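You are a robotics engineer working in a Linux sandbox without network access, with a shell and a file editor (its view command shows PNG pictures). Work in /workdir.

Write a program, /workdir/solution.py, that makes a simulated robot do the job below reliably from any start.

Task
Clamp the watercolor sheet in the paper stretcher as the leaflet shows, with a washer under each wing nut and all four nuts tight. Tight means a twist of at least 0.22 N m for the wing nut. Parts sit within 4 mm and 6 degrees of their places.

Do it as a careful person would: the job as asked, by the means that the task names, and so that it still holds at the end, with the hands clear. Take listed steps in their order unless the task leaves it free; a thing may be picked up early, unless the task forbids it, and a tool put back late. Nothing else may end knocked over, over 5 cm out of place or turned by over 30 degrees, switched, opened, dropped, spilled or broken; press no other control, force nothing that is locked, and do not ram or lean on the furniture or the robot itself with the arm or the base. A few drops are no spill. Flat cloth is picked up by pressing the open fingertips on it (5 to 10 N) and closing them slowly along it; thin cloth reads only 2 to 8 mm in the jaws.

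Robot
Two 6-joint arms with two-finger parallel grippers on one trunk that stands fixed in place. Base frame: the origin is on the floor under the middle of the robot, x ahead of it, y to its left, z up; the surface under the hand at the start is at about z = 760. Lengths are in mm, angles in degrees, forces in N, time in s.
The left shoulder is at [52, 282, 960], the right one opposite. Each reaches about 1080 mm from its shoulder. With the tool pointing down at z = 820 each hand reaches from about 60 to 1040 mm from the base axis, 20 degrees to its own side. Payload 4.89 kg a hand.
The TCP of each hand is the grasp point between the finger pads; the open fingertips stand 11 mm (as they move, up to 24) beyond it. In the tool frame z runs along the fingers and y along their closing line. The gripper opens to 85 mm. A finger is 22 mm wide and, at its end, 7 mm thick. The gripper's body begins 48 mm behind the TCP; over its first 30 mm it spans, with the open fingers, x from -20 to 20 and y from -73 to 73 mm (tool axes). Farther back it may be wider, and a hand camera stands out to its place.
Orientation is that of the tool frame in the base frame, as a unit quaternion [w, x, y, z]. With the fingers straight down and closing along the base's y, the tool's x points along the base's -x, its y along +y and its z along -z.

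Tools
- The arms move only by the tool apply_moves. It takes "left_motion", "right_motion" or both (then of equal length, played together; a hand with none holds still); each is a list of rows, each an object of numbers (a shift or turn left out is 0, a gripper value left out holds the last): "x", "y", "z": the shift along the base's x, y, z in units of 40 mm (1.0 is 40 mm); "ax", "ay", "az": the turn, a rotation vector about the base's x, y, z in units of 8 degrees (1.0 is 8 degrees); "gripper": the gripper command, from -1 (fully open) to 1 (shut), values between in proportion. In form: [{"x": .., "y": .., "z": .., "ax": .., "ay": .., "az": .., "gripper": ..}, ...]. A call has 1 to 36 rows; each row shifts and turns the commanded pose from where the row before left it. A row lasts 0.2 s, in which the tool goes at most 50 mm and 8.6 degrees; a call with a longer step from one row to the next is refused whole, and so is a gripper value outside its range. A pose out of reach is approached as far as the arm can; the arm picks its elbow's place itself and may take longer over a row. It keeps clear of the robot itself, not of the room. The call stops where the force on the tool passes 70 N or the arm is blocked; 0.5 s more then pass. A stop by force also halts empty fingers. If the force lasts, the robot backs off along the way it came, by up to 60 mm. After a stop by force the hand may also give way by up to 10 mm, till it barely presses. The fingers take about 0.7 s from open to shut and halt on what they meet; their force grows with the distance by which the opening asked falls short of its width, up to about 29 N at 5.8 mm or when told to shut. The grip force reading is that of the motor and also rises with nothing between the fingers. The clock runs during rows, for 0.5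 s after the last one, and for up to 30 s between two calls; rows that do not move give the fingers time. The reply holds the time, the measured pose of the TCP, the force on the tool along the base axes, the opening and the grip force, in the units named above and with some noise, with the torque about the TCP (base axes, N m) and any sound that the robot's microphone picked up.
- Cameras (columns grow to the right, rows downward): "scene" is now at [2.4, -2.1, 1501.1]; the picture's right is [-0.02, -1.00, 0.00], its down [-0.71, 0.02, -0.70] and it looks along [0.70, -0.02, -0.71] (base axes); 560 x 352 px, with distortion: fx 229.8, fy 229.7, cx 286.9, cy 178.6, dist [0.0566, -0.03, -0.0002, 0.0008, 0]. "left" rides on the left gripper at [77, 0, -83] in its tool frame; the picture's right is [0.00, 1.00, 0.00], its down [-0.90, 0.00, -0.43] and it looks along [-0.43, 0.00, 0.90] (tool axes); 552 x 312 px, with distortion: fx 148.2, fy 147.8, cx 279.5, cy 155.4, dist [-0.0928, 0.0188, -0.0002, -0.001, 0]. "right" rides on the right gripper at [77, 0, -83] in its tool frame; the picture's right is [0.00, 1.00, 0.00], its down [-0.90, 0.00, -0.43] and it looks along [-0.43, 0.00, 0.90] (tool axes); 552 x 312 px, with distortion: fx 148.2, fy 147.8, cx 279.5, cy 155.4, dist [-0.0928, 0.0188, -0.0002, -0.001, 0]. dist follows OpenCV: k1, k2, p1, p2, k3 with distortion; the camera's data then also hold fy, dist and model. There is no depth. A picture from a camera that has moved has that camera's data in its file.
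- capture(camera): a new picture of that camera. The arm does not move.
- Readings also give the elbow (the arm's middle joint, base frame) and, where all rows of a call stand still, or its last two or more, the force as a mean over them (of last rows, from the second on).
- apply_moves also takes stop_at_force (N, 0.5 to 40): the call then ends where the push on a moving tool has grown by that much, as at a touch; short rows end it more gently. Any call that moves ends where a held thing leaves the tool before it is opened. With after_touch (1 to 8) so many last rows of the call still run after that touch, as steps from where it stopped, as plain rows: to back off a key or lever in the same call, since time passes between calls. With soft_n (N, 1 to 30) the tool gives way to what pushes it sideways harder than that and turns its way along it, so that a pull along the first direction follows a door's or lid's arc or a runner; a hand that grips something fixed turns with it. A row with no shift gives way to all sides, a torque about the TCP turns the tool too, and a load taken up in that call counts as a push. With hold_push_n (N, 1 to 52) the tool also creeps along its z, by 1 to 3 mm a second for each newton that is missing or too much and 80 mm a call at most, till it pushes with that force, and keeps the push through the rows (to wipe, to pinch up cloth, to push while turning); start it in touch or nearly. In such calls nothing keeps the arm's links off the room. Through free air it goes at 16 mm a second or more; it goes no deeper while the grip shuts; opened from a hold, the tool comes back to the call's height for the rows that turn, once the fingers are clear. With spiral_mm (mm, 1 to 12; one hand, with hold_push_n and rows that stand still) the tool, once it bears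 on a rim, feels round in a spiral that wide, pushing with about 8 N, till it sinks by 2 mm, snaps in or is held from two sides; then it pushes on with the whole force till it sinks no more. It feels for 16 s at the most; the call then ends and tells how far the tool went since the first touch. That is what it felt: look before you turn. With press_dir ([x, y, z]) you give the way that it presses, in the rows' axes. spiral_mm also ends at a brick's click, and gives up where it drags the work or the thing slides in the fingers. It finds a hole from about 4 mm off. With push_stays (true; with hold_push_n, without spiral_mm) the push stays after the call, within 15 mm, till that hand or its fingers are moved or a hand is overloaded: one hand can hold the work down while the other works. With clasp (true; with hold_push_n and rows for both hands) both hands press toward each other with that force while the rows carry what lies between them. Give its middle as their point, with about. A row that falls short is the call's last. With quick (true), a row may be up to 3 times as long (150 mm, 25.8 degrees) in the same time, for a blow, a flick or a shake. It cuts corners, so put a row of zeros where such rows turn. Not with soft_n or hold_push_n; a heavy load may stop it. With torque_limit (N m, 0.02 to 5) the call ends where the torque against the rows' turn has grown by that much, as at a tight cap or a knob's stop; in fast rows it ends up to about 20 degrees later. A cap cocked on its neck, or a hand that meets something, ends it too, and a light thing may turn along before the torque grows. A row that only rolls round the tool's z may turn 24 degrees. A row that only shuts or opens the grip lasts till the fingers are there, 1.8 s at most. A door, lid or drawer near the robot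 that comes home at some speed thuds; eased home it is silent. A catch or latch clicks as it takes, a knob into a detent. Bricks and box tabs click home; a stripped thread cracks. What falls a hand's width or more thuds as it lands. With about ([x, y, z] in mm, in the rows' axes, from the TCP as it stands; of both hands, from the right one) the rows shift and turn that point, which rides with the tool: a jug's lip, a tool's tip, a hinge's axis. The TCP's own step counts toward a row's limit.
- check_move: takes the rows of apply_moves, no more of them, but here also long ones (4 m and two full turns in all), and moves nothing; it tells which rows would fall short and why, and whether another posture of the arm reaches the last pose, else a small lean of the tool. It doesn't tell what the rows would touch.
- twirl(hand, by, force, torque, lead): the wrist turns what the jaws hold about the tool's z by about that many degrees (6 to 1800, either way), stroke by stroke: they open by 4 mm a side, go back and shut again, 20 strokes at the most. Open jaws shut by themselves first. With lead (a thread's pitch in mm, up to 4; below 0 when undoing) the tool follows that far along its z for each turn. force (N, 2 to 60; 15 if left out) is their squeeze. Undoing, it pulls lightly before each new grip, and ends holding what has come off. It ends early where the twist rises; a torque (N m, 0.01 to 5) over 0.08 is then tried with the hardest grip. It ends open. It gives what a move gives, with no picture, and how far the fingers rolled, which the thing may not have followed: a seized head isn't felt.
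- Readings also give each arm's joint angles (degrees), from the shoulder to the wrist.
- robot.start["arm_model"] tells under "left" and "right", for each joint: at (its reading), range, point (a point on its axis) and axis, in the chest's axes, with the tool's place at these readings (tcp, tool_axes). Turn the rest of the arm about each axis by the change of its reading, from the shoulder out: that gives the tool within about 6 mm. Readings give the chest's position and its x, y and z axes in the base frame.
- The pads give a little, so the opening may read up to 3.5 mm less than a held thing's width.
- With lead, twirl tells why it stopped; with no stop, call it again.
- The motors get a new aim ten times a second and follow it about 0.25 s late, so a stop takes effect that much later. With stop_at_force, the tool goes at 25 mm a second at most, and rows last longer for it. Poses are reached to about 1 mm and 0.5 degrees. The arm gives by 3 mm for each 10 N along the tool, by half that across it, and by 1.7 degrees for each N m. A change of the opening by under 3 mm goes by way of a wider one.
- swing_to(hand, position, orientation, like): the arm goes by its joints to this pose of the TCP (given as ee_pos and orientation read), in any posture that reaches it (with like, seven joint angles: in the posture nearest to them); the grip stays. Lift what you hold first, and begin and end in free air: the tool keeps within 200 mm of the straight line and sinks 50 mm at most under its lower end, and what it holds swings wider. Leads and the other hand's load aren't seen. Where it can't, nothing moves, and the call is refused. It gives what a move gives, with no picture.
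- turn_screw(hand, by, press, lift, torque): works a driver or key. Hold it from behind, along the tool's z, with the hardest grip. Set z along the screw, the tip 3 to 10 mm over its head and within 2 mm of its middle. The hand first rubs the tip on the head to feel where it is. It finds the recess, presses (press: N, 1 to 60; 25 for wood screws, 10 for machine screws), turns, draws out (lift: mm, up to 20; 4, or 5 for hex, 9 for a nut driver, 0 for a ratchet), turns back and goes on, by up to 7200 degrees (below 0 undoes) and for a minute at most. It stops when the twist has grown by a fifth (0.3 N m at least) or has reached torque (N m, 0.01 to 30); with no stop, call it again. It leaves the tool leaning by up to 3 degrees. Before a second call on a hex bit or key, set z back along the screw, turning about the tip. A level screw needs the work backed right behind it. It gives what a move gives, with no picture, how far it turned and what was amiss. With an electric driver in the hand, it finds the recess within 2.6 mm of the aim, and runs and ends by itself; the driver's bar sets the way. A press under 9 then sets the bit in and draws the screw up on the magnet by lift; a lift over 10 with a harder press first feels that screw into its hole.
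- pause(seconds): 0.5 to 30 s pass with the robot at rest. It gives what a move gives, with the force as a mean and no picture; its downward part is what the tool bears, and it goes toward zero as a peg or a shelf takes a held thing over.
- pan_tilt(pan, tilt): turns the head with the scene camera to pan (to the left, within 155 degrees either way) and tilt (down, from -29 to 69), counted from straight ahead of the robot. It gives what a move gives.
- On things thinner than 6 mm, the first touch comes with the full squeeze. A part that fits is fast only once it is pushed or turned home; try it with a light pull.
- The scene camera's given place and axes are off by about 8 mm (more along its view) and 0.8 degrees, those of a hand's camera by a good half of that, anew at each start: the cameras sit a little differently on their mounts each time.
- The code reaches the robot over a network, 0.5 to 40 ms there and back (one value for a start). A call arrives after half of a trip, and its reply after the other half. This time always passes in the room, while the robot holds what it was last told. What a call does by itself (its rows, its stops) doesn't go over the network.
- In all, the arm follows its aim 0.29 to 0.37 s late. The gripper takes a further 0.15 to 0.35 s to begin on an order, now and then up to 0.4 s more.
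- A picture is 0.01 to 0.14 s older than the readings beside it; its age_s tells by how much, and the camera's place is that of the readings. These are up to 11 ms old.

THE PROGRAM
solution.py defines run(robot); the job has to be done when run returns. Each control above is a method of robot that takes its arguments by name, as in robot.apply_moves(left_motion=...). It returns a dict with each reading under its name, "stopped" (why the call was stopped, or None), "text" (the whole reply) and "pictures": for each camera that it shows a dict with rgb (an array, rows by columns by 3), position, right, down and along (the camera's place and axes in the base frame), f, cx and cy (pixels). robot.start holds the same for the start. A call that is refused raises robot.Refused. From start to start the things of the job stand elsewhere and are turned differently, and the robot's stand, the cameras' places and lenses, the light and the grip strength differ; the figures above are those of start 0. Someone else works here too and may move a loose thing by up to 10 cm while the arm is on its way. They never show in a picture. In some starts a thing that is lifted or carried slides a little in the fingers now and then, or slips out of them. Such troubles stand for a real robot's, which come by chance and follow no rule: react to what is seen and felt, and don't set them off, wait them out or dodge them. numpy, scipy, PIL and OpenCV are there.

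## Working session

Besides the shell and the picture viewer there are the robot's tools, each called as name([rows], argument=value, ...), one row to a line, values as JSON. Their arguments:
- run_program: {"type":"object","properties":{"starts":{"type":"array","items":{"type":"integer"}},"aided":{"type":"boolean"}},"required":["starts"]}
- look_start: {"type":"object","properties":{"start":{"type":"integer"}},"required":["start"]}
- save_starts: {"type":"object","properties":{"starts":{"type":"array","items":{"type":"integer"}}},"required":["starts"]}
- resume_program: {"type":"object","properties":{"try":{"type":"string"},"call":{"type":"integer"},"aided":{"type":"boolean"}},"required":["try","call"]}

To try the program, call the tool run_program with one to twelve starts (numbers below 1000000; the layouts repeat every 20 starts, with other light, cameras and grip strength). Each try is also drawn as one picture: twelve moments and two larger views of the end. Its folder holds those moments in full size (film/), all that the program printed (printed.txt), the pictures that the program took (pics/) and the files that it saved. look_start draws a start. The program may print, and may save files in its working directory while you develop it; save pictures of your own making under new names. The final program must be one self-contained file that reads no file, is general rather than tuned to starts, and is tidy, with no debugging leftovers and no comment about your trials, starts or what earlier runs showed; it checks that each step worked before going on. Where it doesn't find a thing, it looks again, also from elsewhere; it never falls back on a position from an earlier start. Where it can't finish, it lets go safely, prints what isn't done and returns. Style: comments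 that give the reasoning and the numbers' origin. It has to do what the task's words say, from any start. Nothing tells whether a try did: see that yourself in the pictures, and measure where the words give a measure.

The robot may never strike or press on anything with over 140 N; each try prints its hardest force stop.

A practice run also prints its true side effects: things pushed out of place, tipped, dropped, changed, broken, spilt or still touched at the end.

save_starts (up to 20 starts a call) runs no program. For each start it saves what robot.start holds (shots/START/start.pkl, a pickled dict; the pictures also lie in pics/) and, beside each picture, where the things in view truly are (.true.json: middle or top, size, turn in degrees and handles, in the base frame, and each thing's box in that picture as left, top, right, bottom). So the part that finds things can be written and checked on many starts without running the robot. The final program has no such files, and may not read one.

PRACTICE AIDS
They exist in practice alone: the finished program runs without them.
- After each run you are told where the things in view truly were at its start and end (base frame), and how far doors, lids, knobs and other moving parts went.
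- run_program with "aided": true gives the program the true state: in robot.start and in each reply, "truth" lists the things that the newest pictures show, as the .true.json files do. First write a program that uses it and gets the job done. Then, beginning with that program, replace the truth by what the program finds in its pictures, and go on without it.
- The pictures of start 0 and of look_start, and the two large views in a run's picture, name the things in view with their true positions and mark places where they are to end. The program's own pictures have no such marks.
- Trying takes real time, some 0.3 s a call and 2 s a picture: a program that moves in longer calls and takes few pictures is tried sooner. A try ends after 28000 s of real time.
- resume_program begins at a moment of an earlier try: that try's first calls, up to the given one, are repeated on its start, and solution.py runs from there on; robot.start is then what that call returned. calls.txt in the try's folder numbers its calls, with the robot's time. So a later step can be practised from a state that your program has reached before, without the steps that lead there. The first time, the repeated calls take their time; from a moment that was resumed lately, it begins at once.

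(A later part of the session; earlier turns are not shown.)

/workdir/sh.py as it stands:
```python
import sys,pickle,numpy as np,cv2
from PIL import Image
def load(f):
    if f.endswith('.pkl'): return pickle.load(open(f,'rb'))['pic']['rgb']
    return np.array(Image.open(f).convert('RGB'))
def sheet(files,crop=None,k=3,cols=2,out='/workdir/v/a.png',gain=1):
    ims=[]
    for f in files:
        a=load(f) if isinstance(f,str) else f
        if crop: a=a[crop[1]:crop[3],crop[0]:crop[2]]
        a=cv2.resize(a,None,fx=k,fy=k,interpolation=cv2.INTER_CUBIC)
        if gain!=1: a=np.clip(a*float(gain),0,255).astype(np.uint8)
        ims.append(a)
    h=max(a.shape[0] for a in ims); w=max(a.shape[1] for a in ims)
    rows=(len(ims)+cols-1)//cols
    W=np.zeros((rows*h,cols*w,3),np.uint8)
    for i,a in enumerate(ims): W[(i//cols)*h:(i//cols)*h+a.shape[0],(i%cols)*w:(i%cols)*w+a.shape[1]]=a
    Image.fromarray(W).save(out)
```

```bash
cd /workdir && sed -n 351,700p src/f_job.py; cat ed.py; cat hooks.py
```

```text
                self.touch(hand, inside)
                self.push(hand, corner * (21, -7, 0))
                self.push(hand, corner * (-7, 21, 0))
            height = self.touch(hand, top)
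            print("LAP", corner, round(height, 2))  #D
            if height < RIDING:
                return 0.0
        return height

    def pose_on(self, hand, shape, seat):
        """The pose of the part on this seat, or None.  Its outline shows, and its colour over what lay there."""
        view = self.see_base(hand)
        pose = fit(shape, self.base * seat, [view], (2, 2, 0, 0, 0, 1), (3, 2, 1.5))
        if shape is WASHER:
            covers = sample(view.colour("mahogany"), view.project(pose(disc(7.5, WASHER_HEIGHT)))[None]).mean() < 0.15
        else:
            covers = contrast(shape, pose, [view]) > 0.2
        print("CHECK", shape.name, round(pose.quality, 2), (self.base * seat).inverse()(pose.p), covers)  #D
        # The camera looks aslant at a long bar, so one that rides high seems to lie farther off.
        if not covers or pose.quality < 0.35 or apart(pose.p, self.base(seat.p)) > (6 if shape is LONG_BAR else 3):
            return None
        heights = [self.close_lap(vec(end, np.sign(seat.p[1]), 1)) for end in (1, -1)] if shape is LONG_BAR else [0.0]
        return (self.base * seat).moved(UP * np.mean(heights))

    def turn_over(self, hand, shape, pose):
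        """Passes a bar that has rolled over to the other hand, which takes it by its upper face.

        The hands grip it 55 mm apart and each makes half of the turn.
        """
        other, pose = self.other(hand), facing(pose, 0)
        if rolled_by(pose) == -90 * hand.side:      # its upper face has to look toward the other hand
            pose = pose * flat((0, 0, 0), 180)
        roll = abs(rolled_by(pose)) * hand.side
        width = BAR_HEIGHT if roll % 180 else BAR_WIDTH
        self.take(hand, shape, pose, rolled(pose, -roll) * from_above(vec(35, 0, -3), width), width, width + 13, 6.5)
        giving = rolled(MEETING, roll / 2) * hand.load.held.inverse()
        hand.travel(Pose(giving.p, downward(MEETING.yaw)))
        hand.go(giving)
        grasp, clear = from_above(vec(-20, 0, -3), BAR_WIDTH), Pose(-UP * 150)
        taking = hand.pose * hand.load.held * grasp
        other.travel(Pose((taking * clear).p, downward(MEETING.yaw)), 39)
        other.go(taking * clear, taking * Pose(-UP * 45))
        other.settle(taking * Pose(-UP * 25))
        other.move(taking, step=4, stop_at_force=5)
        other.grip(0)
        if abs(other.opening - BAR_WIDTH) < 4:
            lying = facing(self.base * Pose(UP * (SHEET_TOP + BAR_HEIGHT / 2)), other.bearing(self.base.p))
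            other.load = Load(shape, grasp.inverse(), lying * grasp, BAR_WIDTH, 39)
            self.release(hand)
        empty = other if hand.load else hand
        empty.grip(39)
        for each in (empty, self.other(empty)):
            each.shift(-80 * each.pose.R[:, 2])
        self.park(empty)

    def righting_yaw(self, hand, pose):
        """The yaw at which a tilt of the tool, which raises the camera's side, brings a leaning part upright."""
        bearing = hand.bearing(pose.p)
        return bearing + np.clip(wrap(heading(-pose.R[:, 2]) - bearing), -168, 168)

    def set_down(self, hand, tilt):
        """Stands the held nut or washer on the sheet inside the frame, where either hand can take it squarely."""
        spot, R, shape = self.base(UP * SHEET_TOP), downward(), hand.load.shape
        if tilt:        # the hand needs room, so the part goes to the far end of the frame's opening
            k = int(abs(self.base.R[1, 1]) > 0.7)
            along = self.base.R[:, k] * -hand.side * np.sign(self.base.R[1, k])
            spot, R = spot + along * (STUDS[0, k] - BAR_WIDTH / 2 - 35), downward(heading(-along), tilt)
        part = Pose(R=R) * hand.load.held
        goal = Pose(spot - vec(*part.p[:2], part(shape.corners)[:, 2].min()), R)
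        hand.travel(Pose(goal.p + UP * 60, downward(tool_yaw(goal))))
        hand.go(goal.moved(UP * 40))
        hand.settle(goal.moved(UP * 8))
        hand.shift(-UP * 10, step=1.2, stop_at_force=3)
        print("STAND", hand.pose.p - goal.p)  #D
        self.release(hand)
        hand.shift(-30 * R[:, 2] + 10 * UP, step=8)
        self.expect(shape, flat(spot))

    def drag(self, hand, pose):
        """Draws a washer away from what is in the way with the shut fingertips, which also topples one on its rim."""
        pose = self.base.inverse() * pose
        middle, axis = pose(UP * WASHER_HEIGHT / 2) * (1, 1, 0), pose.R[:, 2] * (1, 1, 0)
        if (np.abs(middle[:2]) < STUDS[0]).all():       # out of the frame's corner
            way = -np.sign(middle)
        else:                                           # down its slope, or else away from the stretcher
            way = unit((-axis if lean(pose.R[:, 2]) > 65 and axis @ middle < 0 else axis) + 0.2 * unit(middle))
        top = middle + UP * pose(WASHER.corners)[:, 2].max()
        if self.touch(hand, top + 4 * way, wrap(self.base.yaw, 90)) < 5:
            hand.shift(self.base.R @ way * 18, step=2, hold_push_n=2)

    def take_washer(self, hand, pose, aim):
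        """The tips reach just past its underside, or past the level diameter of one that leans.

        A finger is wider than a washer, so beside a wall the fingers have to keep 7 mm off its middle.
        """
        if lean(pose.R[:, 2]) > LEANING:
            middle = flat(pose(UP * WASHER_HEIGHT / 2), self.righting_yaw(hand, pose))
            ways = [(pose, middle * from_above(vec(x, 0, -4), 20)) for x in (-7, 0)]
        else:
            square = wrap(self.base.yaw, 90), wrap(self.base.yaw, 90) - 90 * hand.side
            ways = [(flat(pose.p, yaw), self.grasp_for(hand, flat(pose.p, yaw), aim, vec(x, 0, -1), 20))
                    for x, yaw in [(0, 0), (0, square[1]), *itertools.product((-7, 7), square)]]
        for lying, grasp in ways:
            try:
                if hand.clears_wall(grasp):
                    return self.take(hand, WASHER, lying, grasp, 20, 32, 6.0)
            except Blocked:
                print("BLOCKED", hand.pose.p - grasp.p)  #D
                self.doubted = pose.p
        self.drag(hand, pose)
        raise Setback("the fingers do not get down beside the washer")

    def note_washers(self, attempt):
        self.watched.append(self.watch())
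        self.tried = []

    def put_washer(self, hand, pose, seat):
        """One that leans or stands on its rim is first set down; it topples once it is 14 degrees off upright."""
        aim = flat(seat.p, -self.base.yaw)
        self.tried.append(pose.p)
        self.take_washer(hand, pose, aim)
        if lean(pose.R[:, 2]) > LEANING:
            self.set_down(hand, min(lean(pose.R[:, 2]), 40))
            raise Setback("the washer did not lie flat")
        self.slide_on(hand, aim, [vec(), vec(1, 1), vec(-2, -2)])

    def put_bar(self, hand, shape, pose, seat, attempt):
        """The camera stays on the near side of the hand or beside it, off the leaflet."""
        if rolled_by(pose):
            self.turn_over(hand, shape, pose)
            raise Setback(f"the {shape.name} has rolled over")      # so it is laid down, the right way up
        aim = self.base.inverse() * facing(self.base * seat, np.clip(pose.yaw, -20, 20))
        tips = vec((0, -18, 8)[attempt % 3], 0, -3.0)       # its near end has to stay in the picture
        self.take(hand, shape, pose, self.grasp_for(hand, pose, aim, tips, BAR_WIDTH), BAR_WIDTH, 39, 6.5)
        # The laps only pass each other with every bar outward in the play of its holes.
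        out, along = unit(seat.p * (1, 1, 0)), seat.R[:, 0]
        self.slide_on(hand, aim, [2 * out, out + 1.5 * along, out - 3 * along, 3 * along - out])
        self.push(hand, 9 * out)

    def put_on(self, shape, seat, attempt):
        """A bar or a washer.  One that got onto its studs in a failed try stays there if it is down."""
        def down(pose):
            return pose is not None and pose.p[2] < self.base(seat.p)[2] + 1

        pose = self.pose_on(self.hand_for(self.base(seat.p)), shape, seat) if attempt else None
        if not down(pose):
            if pose is None:
                hand, pose = self.locate(shape, self.base(seat.p) if shape is WASHER else None)
            else:
                hand, pose = self.hand_for(pose.p), facing(pose, 0)
                self.expect(shape, pose)
            self.know_base(hand)
            if shape is WASHER:
                self.put_washer(hand, pose, seat)
            else:
                self.put_bar(hand, shape, pose, seat, attempt)
            pose = self.pose_on(hand, shape, seat)
            if pose is None:
                self.expect(shape, self.base * seat, dropped=True)
            if not down(pose):
                raise Setback(f"the {shape.name} is not in its place")
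        self.fitted.append((shape, seat))

    def take_nut(self, hand, nut):
        """Takes a nut however it lies.  Returns by how much the tool has to tilt for it to stand."""
        axis = nut.R[:, 2]
        if lean(axis) < 35:
            nut = facing(nut, 0)
            self.take(hand, NUT, nut, nut * NUT_GRASP, WING_WIDTH, 18, 5)
            return 0
        yaw = self.righting_yaw(hand, nut)
        if abs(nut.R[2, 1]) < 0.6:      # tipped onto one wing: by the other
            corners = nut(NUT.corners)
            grasp = Pose(corners[corners[:, 2].argsort()[-6:]].mean(0) - UP * 7, downward(yaw))
            self.take(hand, NUT, nut, grasp * Pose(-UP * fingertip(WING_WIDTH)), WING_WIDTH, 18, 3.5)
            return min(lean(axis), 65)
        # On its side: across the wings' tips, 2.5 mm over what the hub lies on.
        grasp = Pose(nut(UP * 19), downward(yaw, -10))
        grasp.p[2] = max(nut(UP * 5)[2] - HUB_RADIUS, TABLE_Z) + 2.5
        self.take(hand, NUT, nut, grasp * Pose(-UP * fingertip(33)), 33, 46, 3.5)
        return 65

    def start_nut(self, hand, seat):
        """Turns the held nut onto its thread, and keeps hold till a light pull shows it fast."""
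        bearing = hand.bearing(self.base(seat.p))
        for _ in range(4):
            tips = self.to_stud(hand, flat(seat.p, bearing + 100 - self.base.yaw), LEAD_IN)
            hand.play(roll_rows(-250), hold_push_n=4, torque_limit=0.15)
            print("  fore", round(tips - hand.pose.p[2], 2), hand.reading("force"))  #D
            if not self.draw_off(hand):
                hand.load = None
                return
        raise Setback("the wing nut does not take the thread")

    def grip_wings(self, hand):
        """Shuts on a nut's wings.  The pads turn a free nut into line, unless its wings stand right across."""
        for _ in range(4):
            hand.grip(0)
            width = hand.opening
            if 2 < width < 7:
                return
            hand.grip(CLEAR_OF_WINGS)
            if width <= 2:
                break
            if abs(width - 2 * HUB_RADIUS) < 2:
                hand.shift(UP * 2.5)
            else:
                hand.play(roll_rows(-70 * np.sign(hand.wound(hand.pose) - hand.bearing(hand.pose.p))))
        raise Setback("the fingers lost the wing nut")

    def wind_back(self, hand, height):
        """Lets go, turns back by half a turn, where the wings stand as before, and grips them again at this height."""
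        hand.grip(CLEAR_OF_WINGS)
        upright = rotvec(downward(tool_yaw(hand.pose)) @ hand.pose.R.T)
        hand.play([row(UP * (height - hand.pose.p[2]), upright)] + roll_rows(180))
        self.grip_wings(hand)

    def pull_tight(self, hand):
        """Turns the held nut on in small steps till it is tight.  False if it runs free instead.

        On its washer the twist grows by 0.01 N m a degree, and at 0.5 N m the whole stretcher turns.
        """
        twists = [0.0]
        while len(twists) < 8 or (max(twists[-3:]) > 0.1 and len(twists) < 26):
            twists.append(hand.reading("ft_torque")[2])
            if hand.opening > 2 and (min(twists[-2:]) > TIGHT or twists[-1] > TIGHT + 0.1):
                print("TWIST", np.array(twists), hand.opening, hand.pose.p)  #D
                return True
            if hand.roll_left < 0:
                self.wind_back(hand, hand.pose.p[2])
            hand.play(roll_rows(-3, 1.5))
        print("TWIST free", np.array(twists), hand.opening, hand.pose.p)  #D
        return False

    def tighten(self, hand):
        """Runs the held nut down its thread in half turns, which end up to 20 degrees after it is snug.

        The arm springs down whenever its push is let off, so each new grip is aimed by the thread's pitch.
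        """
        height, lowest = hand.pose.p[2], TABLE_Z + NUT_SEAT + NUT_GRASP.p[2]
        for _ in range(20):
            if hand.roll_left < 45:
                self.wind_back(hand, height)
            height = max(height - PITCH * hand.roll_left / 360, lowest)
            if hand.play(roll_rows(-hand.roll_left, 15), hold_push_n=4, torque_limit=SNUG) and self.pull_tight(hand):
                return
        raise Setback("the wing nut does not get tight")

    def hand_at(self, place):
        """The hand for a stud's nut: the right one, on whose side the nuts lie, if it reaches."""
        return self.use(self.right if self.right.reaches(place) else self.left)

    def nut_on(self, hand, seat):
        """The pose of the nut on a stud, or None."""
        self.see_base(hand)
        place = self.base(seat.p)
        starts = [flat(place + UP * 3, yaw) for yaw in range(0, 180, 12)]
        nut = fit_nut(starts, self.nut_views(hand, place), 3, (2, 2, 3, 0, 0, 20))
        print("nut on", nut.p - place, round(nut.quality, 2))  #D
        if nut.quality < 0.25 or apart(nut.p, place) > 4:
            return None
        return flat((*place[:2], np.clip(nut.p[2], place[2], TABLE_Z + STUD_TOP)), nut.yaw)

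    def retighten(self, hand, nut):
        """Grips a nut on its stud, with room in the wrist, and turns it on till it is tight."""
        goal = facing(nut, hand.bearing(nut.p)) * NUT_GRASP
        hand.travel(goal.moved(UP * 22), 24)
        hand.settle(goal.moved(UP * 12))
        hand.move(goal, step=4, stop_at_force=5)
        if hand.pose.p[2] > goal.p[2] + 4:
            raise Setback("the fingers do not get down beside the wing nut")
        self.measured_by = None
        self.grip_wings(hand)
        if not self.pull_tight(hand):
            self.tighten(hand)

    def fit_nut(self, seat, attempt):
        """One that got onto its thread in a failed try is only tightened."""
        target = self.base(seat.p)
        nut = self.nut_on(self.hand_at(target), seat) if attempt else None
        if nut is not None:
            hand = self.hand_at(target)
            self.retighten(hand, nut)
        else:
            for _ in range(4):
                hand, nut = self.locate(NUT, target)
                self.know_base(hand)
                tilt = self.take_nut(hand, nut)
                square = lean(nut.R[:, 2]) < 8 and np.linalg.norm((NUT_GRASP * hand.load.held).p) < 3
                if square and hand.reaches(target):
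                    break
                self.set_down(hand, tilt)
            else:
                raise Setback("the wing nut cannot be taken squarely")
            self.start_nut(hand, seat)
            self.tighten(hand)
        nut = hand.pose * NUT_GRASP.inverse()
        hand.grip(30)
        if nut.p[2] > target[2] + 5:
            raise Unfinished("a wing nut binds before it is down on its washer")
        self.see_base(hand)
        print("NUT", self.base.inverse()(nut.p) - seat.p)  #D
        self.fitted.append((NUT, flat(seat.p, nut.yaw - self.base.yaw)))

    def steps(self):
        """The leaflet's steps.  Nuts go on crosswise, which clamps the sheet evenly."""
        yield "the sheet", self.lay_sheet, ()
        for side in (1, -1):
            yield "a short bar", self.put_on, (SHORT_BAR, flat((side * STUD_X, 0, SHEET_TOP + 7), 90))
        for side in (1, -1):
            yield "a long bar", self.put_on, (LONG_BAR, flat((0, side * STUD_Y, SHEET_TOP + 7)))
        for stud in STUDS:
            yield "a washer", self.note_washers, ()
            yield "a washer", self.put_on, (WASHER, flat((*stud, FRAME_TOP)))
        for stud in STUDS:
            yield "a wing nut", self.fit_nut, (flat((*stud, NUT_SEAT)),)


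def run(robot):
    job, doing = Job(robot), "the survey"
    try:
        job.survey()
        for doing, step, arguments in job.steps():
            print("==", doing)  #D
            job.persist(step, *arguments)
        print("Done: the sheet is clamped and all four wing nuts are tight.")
    except (Unfinished, Setback) as reason:
        print(f"Not done: {doing} and what follows ({reason}).")
        job.let_go()
    if job.origin is not None:
        for hand in (job.left, job.right):
            job.park(hand)
def sub(f,a,b):
    s=open(f).read(); assert s.count(a)==1,(f,a,s.count(a)); open(f,'w').write(s.replace(a,b))
A,B,C,D,P,J=['/workdir/src/'+n for n in ('a_geometry.py','b_vision.py','c_finding.py','d_motion.py','e_place.py','f_job.py')]


# ---- development hooks
import pickle, time, traceback, builtins
np.set_printoptions(precision=2, suppress=True, linewidth=200)
_call, _look, _run = Rig.call, Hand.look, run
_n = [0]; _log = open("log.txt", "w"); say = builtins.print
def print(*a):
    say(*a, file=_log, flush=True)
    if a and isinstance(a[0], str) and a[0].startswith(("Done", "Not done", "SETBACK")): say("#%d" % _n[0], " ".join(map(str, a))[:110])
def _logcall(self, control, **a):
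    r = _call(self, control, **a); _n[0] += 1
    for h in (self.left, self.right):
        if h.name + "_motion" in a or a.get("hand") == h.name or control == "pause":
            o = {k: v for k, v in a.items() if "motion" not in k}
            print("#%d t%.0f %s n%d" % (_n[0], self.state["time_s"], h.name[0], len(a.get(h.name + "_motion", []))), h.pose.p, "yaw %.1f lean %.1f" % (tool_yaw(h.pose), lean(-h.pose.R[:, 2])), "F", h.reading("force"), "T", h.reading("ft_torque"), "w", h.opening, o or "", (r or "")[:100], self.state.get("sound") or "")
    return r
def _loglook(self):
    v = _look(self); _n[0] += 1
    print("#%d look %s" % (_n[0], self.name))
    pickle.dump(dict(rgb=v.rgb.astype("u1"), given=(v.given.p, v.given.R), focal=v.focal, middle=v.middle, dist=v.dist, tool=(v.tool.p, v.tool.R), opening=v.opening, mount=self.mount, cast=self.cast, hand=self.name), open("v%04d.pkl" % _n[0], "wb"))
    return v
Rig.call, Hand.look = _logcall, _loglook
def run(robot):
    try: _run(robot)
    except Exception: print(traceback.format_exc()); say(traceback.format_exc()[-300:])
```

```bash
cd /workdir && cat drop2.py; cat drop.py; cat ws.sh; ./ws.sh 027_start255 400 560 170 | head -70
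```

```text
# ---- development only: every washer is dropped once, in awkward ways
_r, _k = [None], [0]
_slide = Job.slide_on
_ways = []
def _dropslide(self, hand, seat, nudges):
    if hand.load.shape is WASHER and _ways and _k[0] <= sum(s is WASHER for s, _ in self.fitted):
        r = _r[0]; k = _ways.pop(); _k[0] += 1
        s = r.choice([-1, 1], 2); here = hand.pose.p; peg = hand.load.way[0].p
        edge = self.base((s[0] * 130, r.uniform(-80, 80), 0)) if r.random() < 0.5 else self.base((r.uniform(-110, 110), s[1] * 97, 0))
        if edge[0] < self.origin[0] - 110: edge = 2 * self.base.p - edge
        at = [here + (self.base(seat.p) - here) * r.uniform(0.2, 1), self.base((s[0] * r.uniform(62, 72), s[1] * r.uniform(32, 42), 0)), edge, peg + (r.uniform(-12, 12), r.uniform(-16, -6), 0)][k]
        tilt = r.uniform(30, 62) if k and r.random() < 0.5 else 0
        goal = Pose((at[0], at[1], TRAVEL_Z - (20 if tilt else 38 if k else 0)), downward(r.uniform(-60, 60), tilt)) * Pose(-UP * 20)
        hand.travel(Pose((*goal.p[:2], TRAVEL_Z), downward(tool_yaw(goal)))); hand.go(goal)
        print("SETBACK forced drop", k, at.round(), round(tilt))
        hand.play([grip_row(32)]); hand.go(Pose((*goal.p[:2], TRAVEL_Z + 20), downward(tool_yaw(goal)))) if False else hand.move(Pose((*goal.p[:2], TRAVEL_Z + 20), downward(tool_yaw(goal)))); hand.grip(0)
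        raise Setback("slipped")
    return _slide(self, hand, seat, nudges)
Job.slide_on = _dropslide
_steps = Job.steps
Job.steps = lambda self: itertools.islice(_steps(self), 13)
_run2 = run
def run(robot):
    _r[0] = np.random.default_rng(int(abs(robot.start["pictures"]["scene"]["f"] * 99991))); _ways.extend(_r[0].permutation(4)); _run2(robot)


# ---- development only: forced drops
_rng, _plan, _count = [None], {}, {}
def _setup(robot):
    _rng[0] = np.random.default_rng(int(abs(robot.start["left_ee_pos"][0] * 1000 + robot.start["right_ee_pos"][1] * 77 + robot.start["pictures"]["scene"]["f"] * 999)))
    r = _rng[0]
    _plan.update({"washer": {int(r.integers(0, 2)), int(r.integers(3, 5))}, "wing nut": {int(r.integers(0, 4))}, ("short bar", "long bar")[int(r.integers(0, 2))]: {int(r.integers(0, 2))}})
_travel = Hand.travel
def _droptravel(self, goal, opening=None):
    if self.load and not hasattr(self.load, "counted"):
        self.load.counted = True
        name = self.load.shape.name; n = _count.get(name, 0); _count[name] = n + 1
        if n in _plan.get(name, ()):
            f = float(np.clip(_rng[0].uniform(-0.1, 1.0), 0, 1)); here = self.pose
            p = here.p + (goal.p - here.p) * f
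            if f > 0: _travel(self, Pose((p[0], p[1], TRAVEL_Z), downward(tool_yaw(here))))
            print("SETBACK forced drop of", name, "at", round(f, 2), self.pose.p)
            self.play([grip_row(self.load.opening)]); self.play([row(UP * 40)]); self.grip(0)
            raise Setback("slipped")
    return _travel(self, goal, opening)
Hand.travel = _droptravel
_run2 = run
def run(robot):
    _setup(robot); _run2(robot)
#!/bin/bash
awk -v a=${2:-0} -v b=${3:-99999} '/== a washer/{f=1} /^#[0-9]/{n=substr($1,2)+0; if(f&&n>=a&&n<=b&&/passed|70 N/)print; next} f&&n>=a&&n<=b{print "#" n, $0}' runs/$1*/log.txt | grep -v 'base fits\|hover\|DEPTH\|SEATED\|^#[0-9]* take\|  washer \[\|CHECK.*False\|SETBACK slipped' | sed -E 's/array//g; s/np.float64//g; s/([0-9])\.[0-9]*([] ,]+[-0-9 .]*\])/\1\2/g; s/([0-9])\.[0-9]*([] ,]+[-0-9 .]*\])/\1\2/g; s/([0-9])\.[0-9]*\]/\1]/g; s/ +/ /g; s/[()]//g' | cut -c1-${4:-170}
#410 stray 0.03 [621 142 761.1 ] 0.05 [605 159 770] 70
#410 locate washer [614 156 763] -> None
#417 locate washer [493 269 775. ] -> [492.28, 270, 775 ], 0.0, 0.0
#430 SETBACK forced drop 0 [471 38 800] 0
#444 changes [[494., 269, 782], 0.068, 1, [593., -47, 766], 0.032, 0, [499., 247, 798], 0.031, 0, [415., 97, 782], 0.027, 0, [481., -38, 766], 0.025, 0, [652., 121, 766],
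#455 stray 0.05 [493 271 771.9 ] 0.06 [495 267 768] 55
#455 locate washer [494 269 782. ] -> None
#468 stray 0.04 [608 -61 784. ] 0.05 [594 -53 792.9 ] 90
#468 locate washer [593 -47 766. ] -> None
#479 stray 0.05 [492 264 776.1 ] 0.07 [495 229 804.1 ] 100
#479 locate washer [498 246 798. ] -> None
#485 locate washer [492 329 775. ] -> [492.43, 330, 775 ], 0.0, 0.0
#510 CHECK washer 0.99 [-0 -0 0. ] True
#510 == a washer
#516 == a washer
#521 locate washer [492 390 775. ] -> [492.64, 390, 775 ], 0.0, 0.0
#532 SETBACK forced drop 3 [499 382 798] 0
#546 changes [[529., 350, 782], 0.078, 0, [494., 389, 782], 0.07, 1, [415., 452, 798], 0.03, 0, [704., -26, 782], 0.029, 0, [704., 8, 782], 0.028, 0, [704., 340, 798], 0.
#557 stray 0.73 [528 351 771.9 ] 0.74 [529 351 771.9 ] 11
#557 locate washer [528 350 782. ] -> [528.91, 351, 769 ], 0.0, 0.0
```

```bash
cd /workdir && ls runs | grep ^027; cat t47.py; grep -h "changes" runs/027_*/log.txt | cut -c1-330 | head -50
```

```text
027_start241
027_start243
027_start244
027_start246
027_start247
027_start249
027_start252
027_start255
from wdiff import *
def changes(before, now, area, count, P=dict(s1=5,s2=14)):
    step, peaks = 1.5, []
    levels = TABLE_Z + np.array([6.0, 22.0, 38.0])
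    maps=[]
    for z in levels:
        ds, seen = np.swapaxes([change(a, b, area, z, step) for a, b in zip(before, now)], 0, 1)
        # nearer views count more
        x, y = np.indices(ds[0].shape) * step
        w = np.array([s / (1 + (np.hypot(x + area[0] - v.camera.p[0], y + area[2] - v.camera.p[1]) / 200) ** 2) ** 2 for s, v in zip(seen, now)])
        d = (np.minimum(ds, 0.2) * w).sum(0) / (w.sum(0) + 0.03)
        maps.append(cv2.GaussianBlur(d, (0, 0), P['s1'] / step) - cv2.GaussianBlur(d, (0, 0), P['s2'] / step))
    maps=np.array(maps); out=[]
    while len(out)<count:
        k,r,c=np.unravel_index(maps.argmax(),maps.shape); out.append((maps[k,r,c],vec(area[0]+r*step,area[2]+c*step,levels[k])))
        maps[:,np.hypot(x-r*step,y-c*step)<22]=0
    return out
if __name__=='__main__':
  S=strays()
  for r in sorted({s[0] for s in S}):
    W=watches(r); A=[lv(r,n) for n in W[0]]; Bv=[lv(r,n) for n in W[-1]]
    o=A[2].camera.p+(50,-60,0); area=(o[0]-160,o[0]+180,o[1]-520,o[1]+260)
    t0=time.time(); F=changes(A,Bv,area,12); dt=time.time()-t0
    T=[np.array(s[3]['centre']) for s in S if s[0]==r]
    txt=[]
    for sc,p in F:
        e=min(apart(p,t) for t in T)
        txt.append('%d*%.0f'%(sc*1000,e) if e<15 else '%d(%d,%d)'%(sc*1000,*(p-o)[:2]))
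    print(r,len(T),' '.join(txt),'%.1f'%dt)
  changes [(array([833.,  -5., 798.]), 0.078, 0), (array([650., 264., 766.]), 0.067, 1), (array([867., -15., 766.]), 0.056, 0), (array([864.,  13., 766.]), 0.053, 0), (array([830.,  66., 798.]), 0.046, 0), (array([713., -51., 766.]), 0.035, 0), (array([647., 289., 798.]), 0.03, 0)]
  changes [(array([650., 264., 766.]), 0.069, 1), (array([834.,  -5., 798.]), 0.061, 0), (array([839., -90., 798.]), 0.049, 0), (array([861.,  -2., 766.]), 0.048, 1), (array([ 696., -147.,  766.]), 0.048, 0), (array([851., -44., 782.]), 0.045, 0), (array([852.,  57., 782.]), 0.043, 0)]
  changes [(array([650., 264., 766.]), 0.068, 1), (array([834.,  -5., 798.]), 0.058, 0), (array([837., -92., 798.]), 0.058, 0), (array([861.,  -2., 766.]), 0.049, 2), (array([851., 126., 782.]), 0.047, 0), (array([851.,  58., 782.]), 0.046, 0), (array([851., -39., 782.]), 0.045, 0)]
  changes [(array([650., 264., 766.]), 0.067, 1), (array([834.,  -6., 798.]), 0.057, 0), (array([839., -92., 798.]), 0.054, 0), (array([867., 235., 782.]), 0.05, 0), (array([855.,  15., 766.]), 0.047, 0), (array([851., 124., 782.]), 0.047, 0), (array([851.,  58., 782.]), 0.047, 0)]
  changes [(array([650., 264., 766.]), 0.066, 1), (array([833.,  -5., 798.]), 0.056, 0), (array([837., 129., 798.]), 0.052, 0), (array([ 696., -147.,  766.]), 0.052, 0), (array([578.,   3., 798.]), 0.051, 0), (array([837., -93., 798.]), 0.049, 0), (array([855.,  15., 766.]), 0.046, 0)]
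  changes [(array([650., 388., 766.]), 0.059, 1), (array([716., 112., 782.]), 0.043, 0), (array([867., 267., 782.]), 0.035, 0), (array([578., -59., 798.]), 0.033, 0), (array([867., 343., 782.]), 0.031, 0), (array([ 629., -143.,  766.]), 0.029, 0), (array([846., 372., 782.]), 0.027, 0)]
  changes [(array([650., 388., 766.]), 0.062, 1), (array([738., 102., 766.]), 0.058, 0), (array([867., 381., 782.]), 0.052, 0), (array([867., 343., 782.]), 0.044, 0), (array([867., 418., 782.]), 0.038, 0), (array([840., 126., 782.]), 0.032, 0), (array([729.,  81., 798.]), 0.029, 0)]
  changes [(array([632., 403., 766.]), 0.091, 0), (array([660., 445., 766.]), 0.059, 0), (array([ 686., -146.,  766.]), 0.048, 0), (array([714., -33., 766.]), 0.034, 0), (array([867., 585., 798.]), 0.034, 0), (array([794., -63., 782.]), 0.033, 0), (array([867., 186., 766.]), 0.031, 0)]
  changes [(array([650., 264., 766.]), 0.067, 0), (array([648., 327., 766.]), 0.067, 0), (array([659., 444., 766.]), 0.062, 0), (array([657., 384., 766.]), 0.061, 0), (array([830., 127., 766.]), 0.053, 0), (array([839., -92., 798.]), 0.052, 0), (array([834.,  -5., 798.]), 0.052, 0)]
  changes [(array([ 632., -143.,  766.]), 0.04, 0), (array([867., 343., 782.]), 0.037, 0), (array([707., -69., 766.]), 0.033, 0), (array([ 746., -147.,  782.]), 0.032, 0), (array([689., -38., 766.]), 0.03, 0), (array([ 687., -146.,  766.]), 0.027, 0), (array([675., -86., 766.]), 0.024, 0)]
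  changes [(array([725., -39., 798.]), 0.085, 0), (array([834.,  -6., 798.]), 0.06, 0), (array([747., -42., 782.]), 0.06, 0), (array([864.,  -0., 766.]), 0.046, 1), (array([578., 348., 798.]), 0.043, 0), (array([ 632., -141.,  766.]), 0.041, 0), (array([830.,  63., 798.]), 0.035, 0)]
  changes [(array([775., 184., 766.]), 0.074, 0), (array([600., 241., 766.]), 0.062, 1), (array([754., 176., 782.]), 0.046, 0), (array([621., -55., 766.]), 0.044, 0), (array([532., 161., 798.]), 0.032, 0), (array([ 790., -154.,  782.]), 0.027, 0), (array([ 697., -107.,  766.]), 0.026, 0)]
  changes [(array([775., 184., 766.]), 0.071, 1), (array([603., 239., 766.]), 0.061, 1), (array([744., -50., 798.]), 0.048, 0), (array([753., 181., 798.]), 0.045, 0), (array([624., 152., 782.]), 0.042, 0), (array([744., -22., 766.]), 0.04, 0), (array([636., -44., 782.]), 0.037, 0)]
  changes [(array([769., 181., 766.]), 0.074, 2), (array([606., 238., 766.]), 0.062, 1), (array([745., -50., 798.]), 0.052, 0), (array([715., -74., 766.]), 0.046, 0), (array([747., 178., 798.]), 0.039, 0), (array([637., -47., 782.]), 0.038, 0), (array([729., 121., 782.]), 0.037, 0)]
  changes [(array([532.,  98., 798.]), 0.031, 0), (array([822., -37., 782.]), 0.03, 0), (array([639., 137., 782.]), 0.026, 0), (array([679., -59., 766.]), 0.023, 0), (array([741., 131., 782.]), 0.023, 0), (array([822., -73., 782.]), 0.023, 0), (array([ 585., -163.,  766.]), 0.022, 0)]
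  changes [(array([603., 302., 766.]), 0.059, 1), (array([681., -25., 782.]), 0.052, 0), (array([621., -58., 766.]), 0.043, 0), (array([703., -29., 766.]), 0.037, 0), (array([532.,  98., 798.]), 0.033, 0), (array([822., 592., 798.]), 0.028, 0), (array([688., -47., 766.]), 0.027, 0)]
  changes [(array([675., 292., 782.]), 0.087, 0), (array([609., 361., 766.]), 0.055, 1), (array([532., -70., 798.]), 0.052, 0), (array([ 634., -166.,  766.]), 0.042, 0), (array([676., -32., 782.]), 0.035, 0), (array([654., -56., 798.]), 0.03, 0), (array([ 714., -173.,  766.]), 0.028, 0)]
  changes [(array([685., 301., 766.]), 0.081, 0), (array([609., 361., 766.]), 0.054, 1), (array([ 636., -166.,  766.]), 0.037, 0), (array([675., 281., 798.]), 0.035, 1), (array([532., 167., 798.]), 0.032, 0), (array([672., 319., 798.]), 0.031, 0), (array([532., 281., 798.]), 0.029, 0)]
  changes [(array([685., 322., 766.]), 0.088, 0), (array([613., 419., 766.]), 0.052, 0), (array([532., 167., 798.]), 0.041, 0), (array([681., 299., 798.]), 0.033, 0), (array([597., 434., 766.]), 0.03, 1), (array([822., 199., 782.]), 0.029, 0), (array([675., 341., 798.]), 0.027, 0)]
  changes [(array([738., 160., 782.]), 0.089, 0), (array([556., 229., 766.]), 0.065, 1), (array([478., -60., 798.]), 0.053, 0), (array([768., 177., 766.]), 0.052, 0), (array([478., 111., 798.]), 0.049, 0), (array([ 478., -107.,  798.]), 0.043, 0), (array([478., -26., 798.]), 0.041, 0)]
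  changes [(array([552., 291., 766.]), 0.069, 1), (array([658.,  54., 766.]), 0.047, 0), (array([478., 151., 798.]), 0.04, 0), (array([478., 328., 798.]), 0.04, 0), (array([478., 261., 798.]), 0.037, 0), (array([478., -32., 798.]), 0.037, 0), (array([478.,  82., 798.]), 0.035, 0)]
  changes [(array([478., -93., 798.]), 0.077, 0), (array([544., 354., 766.]), 0.069, 1), (array([478., 160., 798.]), 0.062, 0), (array([478., 120., 798.]), 0.061, 0), (array([768., 324., 782.]), 0.051, 0), (array([708.,  51., 766.]), 0.05, 0), (array([ 478., -185.,  798.]), 0.048, 0)]
  changes [(array([558., 228., 766.]), 0.068, 0), (array([555., 291., 766.]), 0.065, 0), (array([550., 409., 766.]), 0.064, 0), (array([546., 352., 766.]), 0.064, 0), (array([714., -54., 766.]), 0.061, 0), (array([717., -32., 766.]), 0.054, 0), (array([718., 135., 782.]), 0.048, 0)]
  changes [(array([610., 111., 766.]), 0.048, 1), (array([753., 358., 766.]), 0.038, 0), (array([730., 363., 798.]), 0.037, 0), (array([478., 148., 798.]), 0.029, 0), (array([478.,  79., 798.]), 0.028, 0), (array([478., 331., 798.]), 0.028, 0), (array([640., -69., 798.]), 0.028, 0)]
  changes [(array([478., -36., 798.]), 0.075, 0), (array([478., -87., 798.]), 0.064, 0), (array([478.,  -2., 798.]), 0.052, 0), (array([ 478., -119.,  798.]), 0.05, 0), (array([ 478., -191.,  798.]), 0.048, 0), (array([478., 354., 798.]), 0.047, 0), (array([631.,  88., 766.]), 0.045, 0)]
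  changes [(array([625.,  76., 782.]), 0.048, 0), (array([478., 132., 798.]), 0.047, 0), (array([594., 118., 798.]), 0.045, 0), (array([478., 109., 798.]), 0.041, 0), (array([478., 163., 798.]), 0.039, 0), (array([751., 189., 782.]), 0.033, 0), (array([478., 231., 782.]), 0.027, 0)]
  changes [(array([635., 299., 766.]), 0.08, 0), (array([651., 254., 766.]), 0.066, 1), (array([645., 279., 798.]), 0.05, 0), (array([831.,  80., 766.]), 0.048, 0), (array([821., 102., 782.]), 0.048, 0), (array([873., -40., 766.]), 0.038, 0), (array([795.,  77., 766.]), 0.031, 0)]
  changes [(array([648., 315., 766.]), 0.063, 1), (array([822.,  96., 782.]), 0.054, 0), (array([833.,  74., 766.]), 0.053, 0), (array([669., -21., 766.]), 0.038, 0), (array([653., 293., 798.]), 0.024, 0), (array([659., 335., 798.]), 0.023, 0), (array([ 632., -165.,  766.]), 0.022, 0)]
  changes [(array([678.,  -3., 766.]), 0.064, 0), (array([648., 315., 766.]), 0.064, 1), (array([824.,  93., 782.]), 0.058, 0), (array([834.,  71., 766.]), 0.057, 0), (array([855., -55., 766.]), 0.042, 0), (array([ 686., -171.,  766.]), 0.039, 0), (array([791.,  86., 766.]), 0.037, 0)]
  changes [(array([648., 315., 766.]), 0.064, 1), (array([684.,  14., 766.]), 0.058, 1), (array([824.,  95., 782.]), 0.057, 0), (array([834.,  72., 766.]), 0.057, 0), (array([815., 116., 798.]), 0.047, 0), (array([788.,  78., 766.]), 0.039, 0), (array([779.,  11., 782.]), 0.031, 0)]
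  changes [(array([735., -99., 766.]), 0.093, 0), (array([651., 375., 766.]), 0.063, 1), (array([825.,  89., 782.]), 0.051, 0), (array([836.,  66., 766.]), 0.05, 0), (array([816., 110., 798.]), 0.047, 0), (array([791.,  86., 766.]), 0.035, 0), (array([858., -91., 766.]), 0.029, 0)]
  changes [(array([656., 407., 798.]), 0.086, 0), (array([651., 438., 766.]), 0.05, 1), (array([831.,  86., 766.]), 0.05, 0), (array([821., 105., 782.]), 0.042, 0), (array([800.,  84., 766.]), 0.036, 0), (array([873., 167., 782.]), 0.025, 0), (array([779.,  72., 766.]), 0.023, 0)]
  changes [(array([570.,  46., 766.]), 0.087, 0), (array([508., 100., 766.]), 0.069, 1), (array([507., 124., 798.]), 0.03, 0), (array([703., 195., 798.]), 0.028, 0), (array([739., 238., 782.]), 0.028, 0), (array([729., 187., 766.]), 0.025, 0), (array([ 547., -203.,  766.]), 0.024, 0)]
  changes [(array([501., 165., 766.]), 0.071, 1), (array([ 634., -131.,  766.]), 0.061, 0), (array([739., 261., 782.]), 0.04, 0), (array([520., 175., 798.]), 0.034, 0), (array([724., 244., 798.]), 0.029, 0), (array([ 624., -111.,  798.]), 0.027, 0), (array([511., 139., 798.]), 0.024, 0)]
  changes [(array([643., -36., 782.]), 0.074, 0), (array([511., 222., 766.]), 0.061, 1), (array([739., -57., 798.]), 0.056, 0), (array([715.,  96., 766.]), 0.056, 0), (array([739.,  33., 798.]), 0.055, 0), (array([714.,  -8., 766.]), 0.054, 0), (array([691.,  79., 798.]), 0.052, 0)]
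  changes [(array([511., 222., 766.]), 0.06, 1), (array([715.,  96., 766.]), 0.057, 0), (array([739.,  33., 798.]), 0.056, 0), (array([691.,  81., 798.]), 0.054, 0), (array([714.,  -9., 766.]), 0.053, 0), (array([642., -32., 766.]), 0.053, 1), (array([739., -59., 798.]), 0.052, 0)]
  changes [(array([511., 222., 766.]), 0.06, 1), (array([715.,  96., 766.]), 0.058, 0), (array([739., -57., 798.]), 0.056, 0), (array([691., -56., 798.]), 0.055, 0), (array([691.,  79., 798.]), 0.053, 0), (array([616., -54., 782.]), 0.052, 0), (array([714., -66., 766.]), 0.052, 0)]
  changes [(array([ 645., -200.,  766.]), 0.06, 0), (array([511., 222., 766.]), 0.06, 1), (array([598., -74., 766.]), 0.059, 0), (array([715.,  94., 766.]), 0.057, 0), (array([691., -54., 798.]), 0.055, 0), (array([691.,  79., 798.]), 0.053, 0), (array([739.,  33., 798.]), 0.051, 0)]
  changes [(array([450., 234., 766.]), 0.092, 0), (array([514., 282., 766.]), 0.069, 0), (array([472., 235., 798.]), 0.06, 0), (array([496., 295., 766.]), 0.036, 1), (array([ 703., -167.,  766.]), 0.023, 0), (array([468., 195., 798.]), 0.022, 0), (array([ 681., -171.,  798.]), 0.019, 0)]
  changes [(array([450., 165., 766.]), 0.083, 0), (array([514., 282., 766.]), 0.068, 0), (array([466., 180., 798.]), 0.048, 0), (array([739., 168., 782.]), 0.045, 0), (array([ 565., -218.,  766.]), 0.04, 0), (array([496., 295., 766.]), 0.037, 1), (array([463., 141., 798.]), 0.033, 0)]
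  changes [(array([548., 124., 766.]), 0.086, 0), (array([551., 147., 798.]), 0.057, 0), (array([482., 285., 798.]), 0.045, 0), (array([541., 166., 766.]), 0.039, 1), (array([ 530., -255.,  782.]), 0.029, 0), (array([ 482., -102.,  798.]), 0.025, 0), (array([ 482., -254.,  798.]), 0.022, 0)]
  changes [(array([ 736., -195.,  766.]), 0.078, 0), (array([ 715., -186.,  798.]), 0.066, 0), (array([545., 217., 766.]), 0.063, 1), (array([ 533., -255.,  782.]), 0.033, 0), (array([ 587., -249.,  782.]), 0.028, 0), (array([560., 234., 798.]), 0.028, 0), (array([ 697., -125.,  766.]), 0.025, 0)]
  changes [(array([553., 276., 766.]), 0.062, 1), (array([652.,  52., 798.]), 0.06, 0), (array([482., 286., 798.]), 0.056, 0), (array([482., 252., 798.]), 0.055, 0), (array([482.,  76., 798.]), 0.051, 0), (array([482., 103., 798.]), 0.047, 0), (array([482., 195., 798.]), 0.04, 0)]
  changes [(array([554., 276., 766.]), 0.063, 0), (array([652.,  46., 766.]), 0.056, 1), (array([482., 286., 798.]), 0.055, 0), (array([ 482., -254.,  798.]), 0.049, 0), (array([ 482., -231.,  798.]), 0.038, 0), (array([ 482., -114.,  798.]), 0.038, 0), (array([482., 258., 798.]), 0.037, 0)]
  changes [(array([553., 276., 766.]), 0.062, 1), (array([649.,  46., 766.]), 0.055, 1), (array([482., 102., 798.]), 0.041, 0), (array([ 544., -264.,  766.]), 0.038, 0), (array([772.,  90., 782.]), 0.037, 0), (array([482.,  76., 798.]), 0.036, 0), (array([ 616., -260.,  766.]), 0.034, 0)]
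  changes [(array([553., 276., 766.]), 0.064, 1), (array([649.,  46., 766.]), 0.052, 1), (array([ 544., -264.,  766.]), 0.046, 0), (array([482., 388., 798.]), 0.042, 0), (array([482., 103., 798.]), 0.042, 0), (array([ 611., -243.,  798.]), 0.042, 0), (array([482.,  76., 798.]), 0.038, 0)]
  changes [(array([554., 123., 766.]), 0.09, 0), (array([551., 333., 766.]), 0.06, 1), (array([ 482., -150.,  798.]), 0.047, 0), (array([482.,  79., 798.]), 0.041, 0), (array([482., 357., 798.]), 0.041, 0), (array([482., 106., 798.]), 0.038, 0), (array([772.,  60., 782.]), 0.034, 0)]
  changes [(array([850., -56., 782.]), 0.078, 0), (array([651., 252., 766.]), 0.064, 1), (array([861., -75., 766.]), 0.054, 0), (array([837., -38., 798.]), 0.038, 0), (array([829., -63., 798.]), 0.033, 0), (array([636., 268., 766.]), 0.028, 1), (array([684., -32., 766.]), 0.025, 0)]
  changes [(array([633., 289., 766.]), 0.08, 0), (array([646., 307., 798.]), 0.058, 0), (array([648., 273., 798.]), 0.043, 0), (array([649., 330., 798.]), 0.033, 1), (array([690., -47., 766.]), 0.026, 0), (array([838.,  87., 766.]), 0.021, 0), (array([718., 166., 766.]), 0.019, 0)]
  changes [(array([652., 373., 766.]), 0.061, 1), (array([784., -24., 766.]), 0.055, 0), (array([ 702., -159.,  782.]), 0.048, 0), (array([ 648., -147.,  798.]), 0.039, 0), (array([687., -30., 782.]), 0.035, 0), (array([715., -57., 766.]), 0.034, 0), (array([810., 114., 798.]), 0.031, 0)]
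```

```bash
cd /workdir && cat wdiff.py | head -60; cat dev.py | head -40; grep -n "changes\|locate washer\|forced\|== a washer\|CHECK washer" runs/027_start243/log.txt | cut -c1-140 | head -50
```

```text
from wfind import *
def change(before, now, area, z, step):
    plans = [v.plan(logs(v), area, z, step) for v in (before, now)]
    seen = np.minimum(*(v.plan(v.clear.astype(np.float32), area, z, step) for v in (before, now)))
    drift = cv2.blur((plans[1] - plans[0]) * seen[..., None], (31, 31)) / (cv2.blur(seen, (31, 31))[..., None] + 1e-3)
    k = np.ones((3, 3), np.uint8)
    d = np.maximum(plans[1] - drift - cv2.dilate(plans[0], k), cv2.erode(plans[0], k) - plans[1] + drift)
    return np.linalg.norm(np.maximum(d, 0), axis=2) * cv2.erode(seen, k), seen
def watches(r):
    looks=[]; out=[]
    for l in open('runs/%s/log.txt'%r):
        m=re.match(r'#(\d+) look',l)
        if m: looks.append(int(m[1]))
        if l.startswith(('REF','WATCH')): out.append(looks[-3:])
    return out
if __name__=='__main__':
    ims=[]
    for r in sorted({s[0] for s in strays()})[::2]+['025_start235']:
        W=watches(r); A=[lv(r,n) for n in W[0]]; Bv=[lv(r,n) for n in W[-1]]
        o=A[2].camera.p+(50,-60,0); area=(o[0]-200,o[0]+180,o[1]-520,o[1]+260)
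        row=[]
        for a,b in zip(A,Bv):
            c,seen=change(a,b,area,775,1.5); im=np.dstack([np.clip(c*1200,0,255)]*3)+np.dstack([seen*0,seen*0,(1-seen)*60]); im=np.clip(im,0,255).astype('u1').copy()
            for rr,ns,g,t in strays():
                if rr==r: cv2.circle(im,(int((t['centre'][1]-area[2])/1.5),int((t['centre'][0]-area[0])/1.5)),16,(0,255,0),1)
            ims.append(im)
    sheet(ims,k=1,cols=3)
import sys,glob,os,pickle,json,time
exec(open('/workdir/src/a_geometry.py').read()); exec(open('/workdir/src/b_vision.py').read())
if os.path.exists('/workdir/src/c_finding.py'): exec(open('/workdir/src/c_finding.py').read())
from sh import sheet
np.set_printoptions(precision=2,suppress=True,linewidth=160)
def loadrun(d,redo=False):
    D=pickle.load(open(d+'/data.pkl','rb'))
    V={n:View(p,tool=Pose(*pose)) for n,c,p,pose in D['tags']}
    for n,c,p,pose in D['tags']: V[n].hand=c
    T=D['truth']; get=lambda n:[t for t in T if t['name']==n]
    P=np.array(get('watercolor sheet')[0]['centre']); x=P[0]-36; yb=P[1]-590
    if redo or not os.path.exists(d+'/fix2.npy'):
        t=time.time()
        fr,z,e=calibrate([V['R%d'%i] for i in range(5)],(x-170,x+130,yb-360,yb+200),760,True); print(fr,z,e)
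        fl,z,e=calibrate([V['L%d'%i] for i in range(1,5)],(x-170,x+130,P[1]-220,P[1]+330),760,True); print(fl,z,e,time.time()-t)
        np.save(d+'/fix2.npy',np.array([fl,fr]))
    fl,fr=np.load(d+'/fix2.npy')
    cast={'right':np.median([V['R%d'%i].cast for i in range(5)],0),'left':np.median([V['L%d'%i].cast for i in range(1,5)],0)}
    for v in V.values(): v.cast=cast[v.hand]; v.set_mount(fl if v.hand=='left' else fr)
    return V,get,D,x,yb
def draw(v,items,k=3,crop=None,gain=1.4,pad=15,size=None):
    im=np.clip(cv2.resize(v.rgb,None,fx=k,fy=k,interpolation=cv2.INTER_CUBIC)*gain,0,255).astype('u1'); al=[]
    for s,p in items:
        pts,n,_=outline(s,p,v); uv=v.project(pts); al.append(uv)
        for a in uv:
            if abs(a).max()<2000: cv2.circle(im,(int((a[0]+.5)*k),int((a[1]+.5)*k)),1,(0,255,0),-1)
    if size:
        c=(np.median(np.concatenate(al),0)*k).astype(int); im=cv2.copyMakeBorder(im,size,size,size,size,0); c=np.clip(c,0,[552*k,312*k])
        return im[c[1]+size-size//2:c[1]+size+size//2,c[0]+size-size//2:c[0]+size+size//2]
    if crop: im=im[crop[1]*k:crop[3]*k,crop[0]*k:crop[2]*k]
    return im
def lv(d,n):
    D=pickle.load(open('%s/v%04d.pkl'%(glob.glob('/workdir/runs/'+d+'*')[0],n),'rb')); p,R=D['given']
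    v=View(dict(rgb=D['rgb'],position=p,right=R[:,0],down=R[:,1],along=R[:,2],f=D['focal'][0],fy=D['focal'][1],cx=D['middle'][0],cy=D['middle'][1],dist=D['dist']),D['mount'],D['cast'],Pose(*D['tool']),D['opening']); v.hand=D['hand']; return v
268:== a washer
277:== a washer
283:locate washer [597.3  243.93 775.  ] -> (array([597.89, 244.84, 775.  ]), 0.0, 0.0)
299:SETBACK forced drop 2 [768. 176. 760.] 41
309:CHECK washer 0.02 [-3.53  0.53  0.  ] False
317:  changes [(array([775., 184., 766.]), 0.074, 0), (array([600., 241., 766.]), 0.062, 1), (array([754., 176., 782.]), 0.046, 0), (array([
330:locate washer [775.39 183.86 766.  ] -> (array([775.3 , 183.2 , 763.45]), -178.2, 20.8)
366:CHECK washer 0.0 [-2.86  0.05  0.  ] False
374:  changes [(array([775., 184., 766.]), 0.071, 1), (array([603., 239., 766.]), 0.061, 1), (array([744., -50., 798.]), 0.048, 0), (array([
386:locate washer [743.89 -50.14 798.  ] -> None
398:locate washer [752.89 180.86 798.  ] -> (array([770.01, 182.26, 766.8 ]), 0.0, 23.0)
433:CHECK washer 0.0 [-3.08  0.12  0.  ] False
441:  changes [(array([769., 181., 766.]), 0.074, 2), (array([606., 238., 766.]), 0.062, 1), (array([745., -50., 798.]), 0.052, 0), (array([
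454:locate washer [745.39 -50.14 798.  ] -> None
468:locate washer [715.39 -74.14 766.  ] -> None
481:locate washer [746.89 177.86 798.  ] -> None
495:locate washer [770.01 182.26 766.8 ] -> (array([771.31, 178.26, 760.  ]), 0.0, 0.0)
531:CHECK washer 0.76 [0.33 1.21 0.  ] True
532:== a washer
539:== a washer
552:locate washer [775.3  183.2  763.45] -> (array([791.04, 200.55, 789.55]), -20.0, 71.3)
567:CHECK washer 0.23 [ 3.96 -5.61  0.  ] False
575:  changes [(array([532.,  98., 798.]), 0.031, 0), (array([822., -37., 782.]), 0.03, 0), (array([639., 137., 782.]), 0.026, 0), (array([6
586:locate washer [532.39  98.36 798.  ] -> None
600:locate washer [821.89 -36.64 782.  ] -> None
614:locate washer [638.89 137.36 782.  ] -> (array([625.59, 137.96, 796.2 ]), 0.0, 0.0)
629:locate washer [791.04 200.55 789.55] -> None
636:locate washer [599.09 304.19 775.  ] -> (array([599.54, 304.86, 775.  ]), 0.0, 0.0)
654:SETBACK forced drop 1 [645. -18. 760.] 33
664:CHECK washer 0.34 [ 3.82 -4.65  0.  ] False
672:  changes [(array([603., 302., 766.]), 0.059, 1), (array([681., -25., 782.]), 0.052, 0), (array([621., -58., 766.]), 0.043, 0), (array([
686:locate washer [680.89 -24.64 782.  ] -> (array([684.89, -21.94, 780.8 ]), 0.0, 0.0)
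732:CHECK washer 0.79 [-0.41  0.32  0.  ] True
733:== a washer
741:== a washer
747:locate washer [600.81 364.4  775.  ] -> (array([600.78, 365.65, 775.  ]), 0.0, 0.0)
763:SETBACK forced drop 3 [605. 355. 797.] 59
773:CHECK washer 0.06 [-0.43  1.27  0.  ] False
781:  changes [(array([675., 292., 782.]), 0.087, 0), (array([609., 361., 766.]), 0.055, 1), (array([532., -70., 798.]), 0.052, 0), (array([
794:locate washer [674.89 291.86 782.  ] -> (array([675.28, 289.95, 775.9 ]), 60.0, 90.0)
831:CHECK washer 0.01 [-0.47  0.49  0.  ] False
839:  changes [(array([685., 301., 766.]), 0.081, 0), (array([609., 361., 766.]), 0.054, 1), (array([ 636., -166.,  766.]), 0.037, 0), (arra
852:locate washer [685.39 300.86 766.  ] -> (array([684.69, 301.56, 768.7 ]), 0.0, 0.0)
895:CHECK washer 0.77 [ 0.33 -1.01  0.  ] True
896:== a washer
903:== a washer
916:locate washer [675.28 289.95 775.9 ] -> None
923:locate washer [602.44 424.97 775.  ] -> (array([602.76, 426.01, 775.  ]), 0.0, 0.0)
937:SETBACK forced drop 0 [608. 304. 815.] 0
947:CHECK washer 0.04 [3.64 0.52 0.  ] False
```

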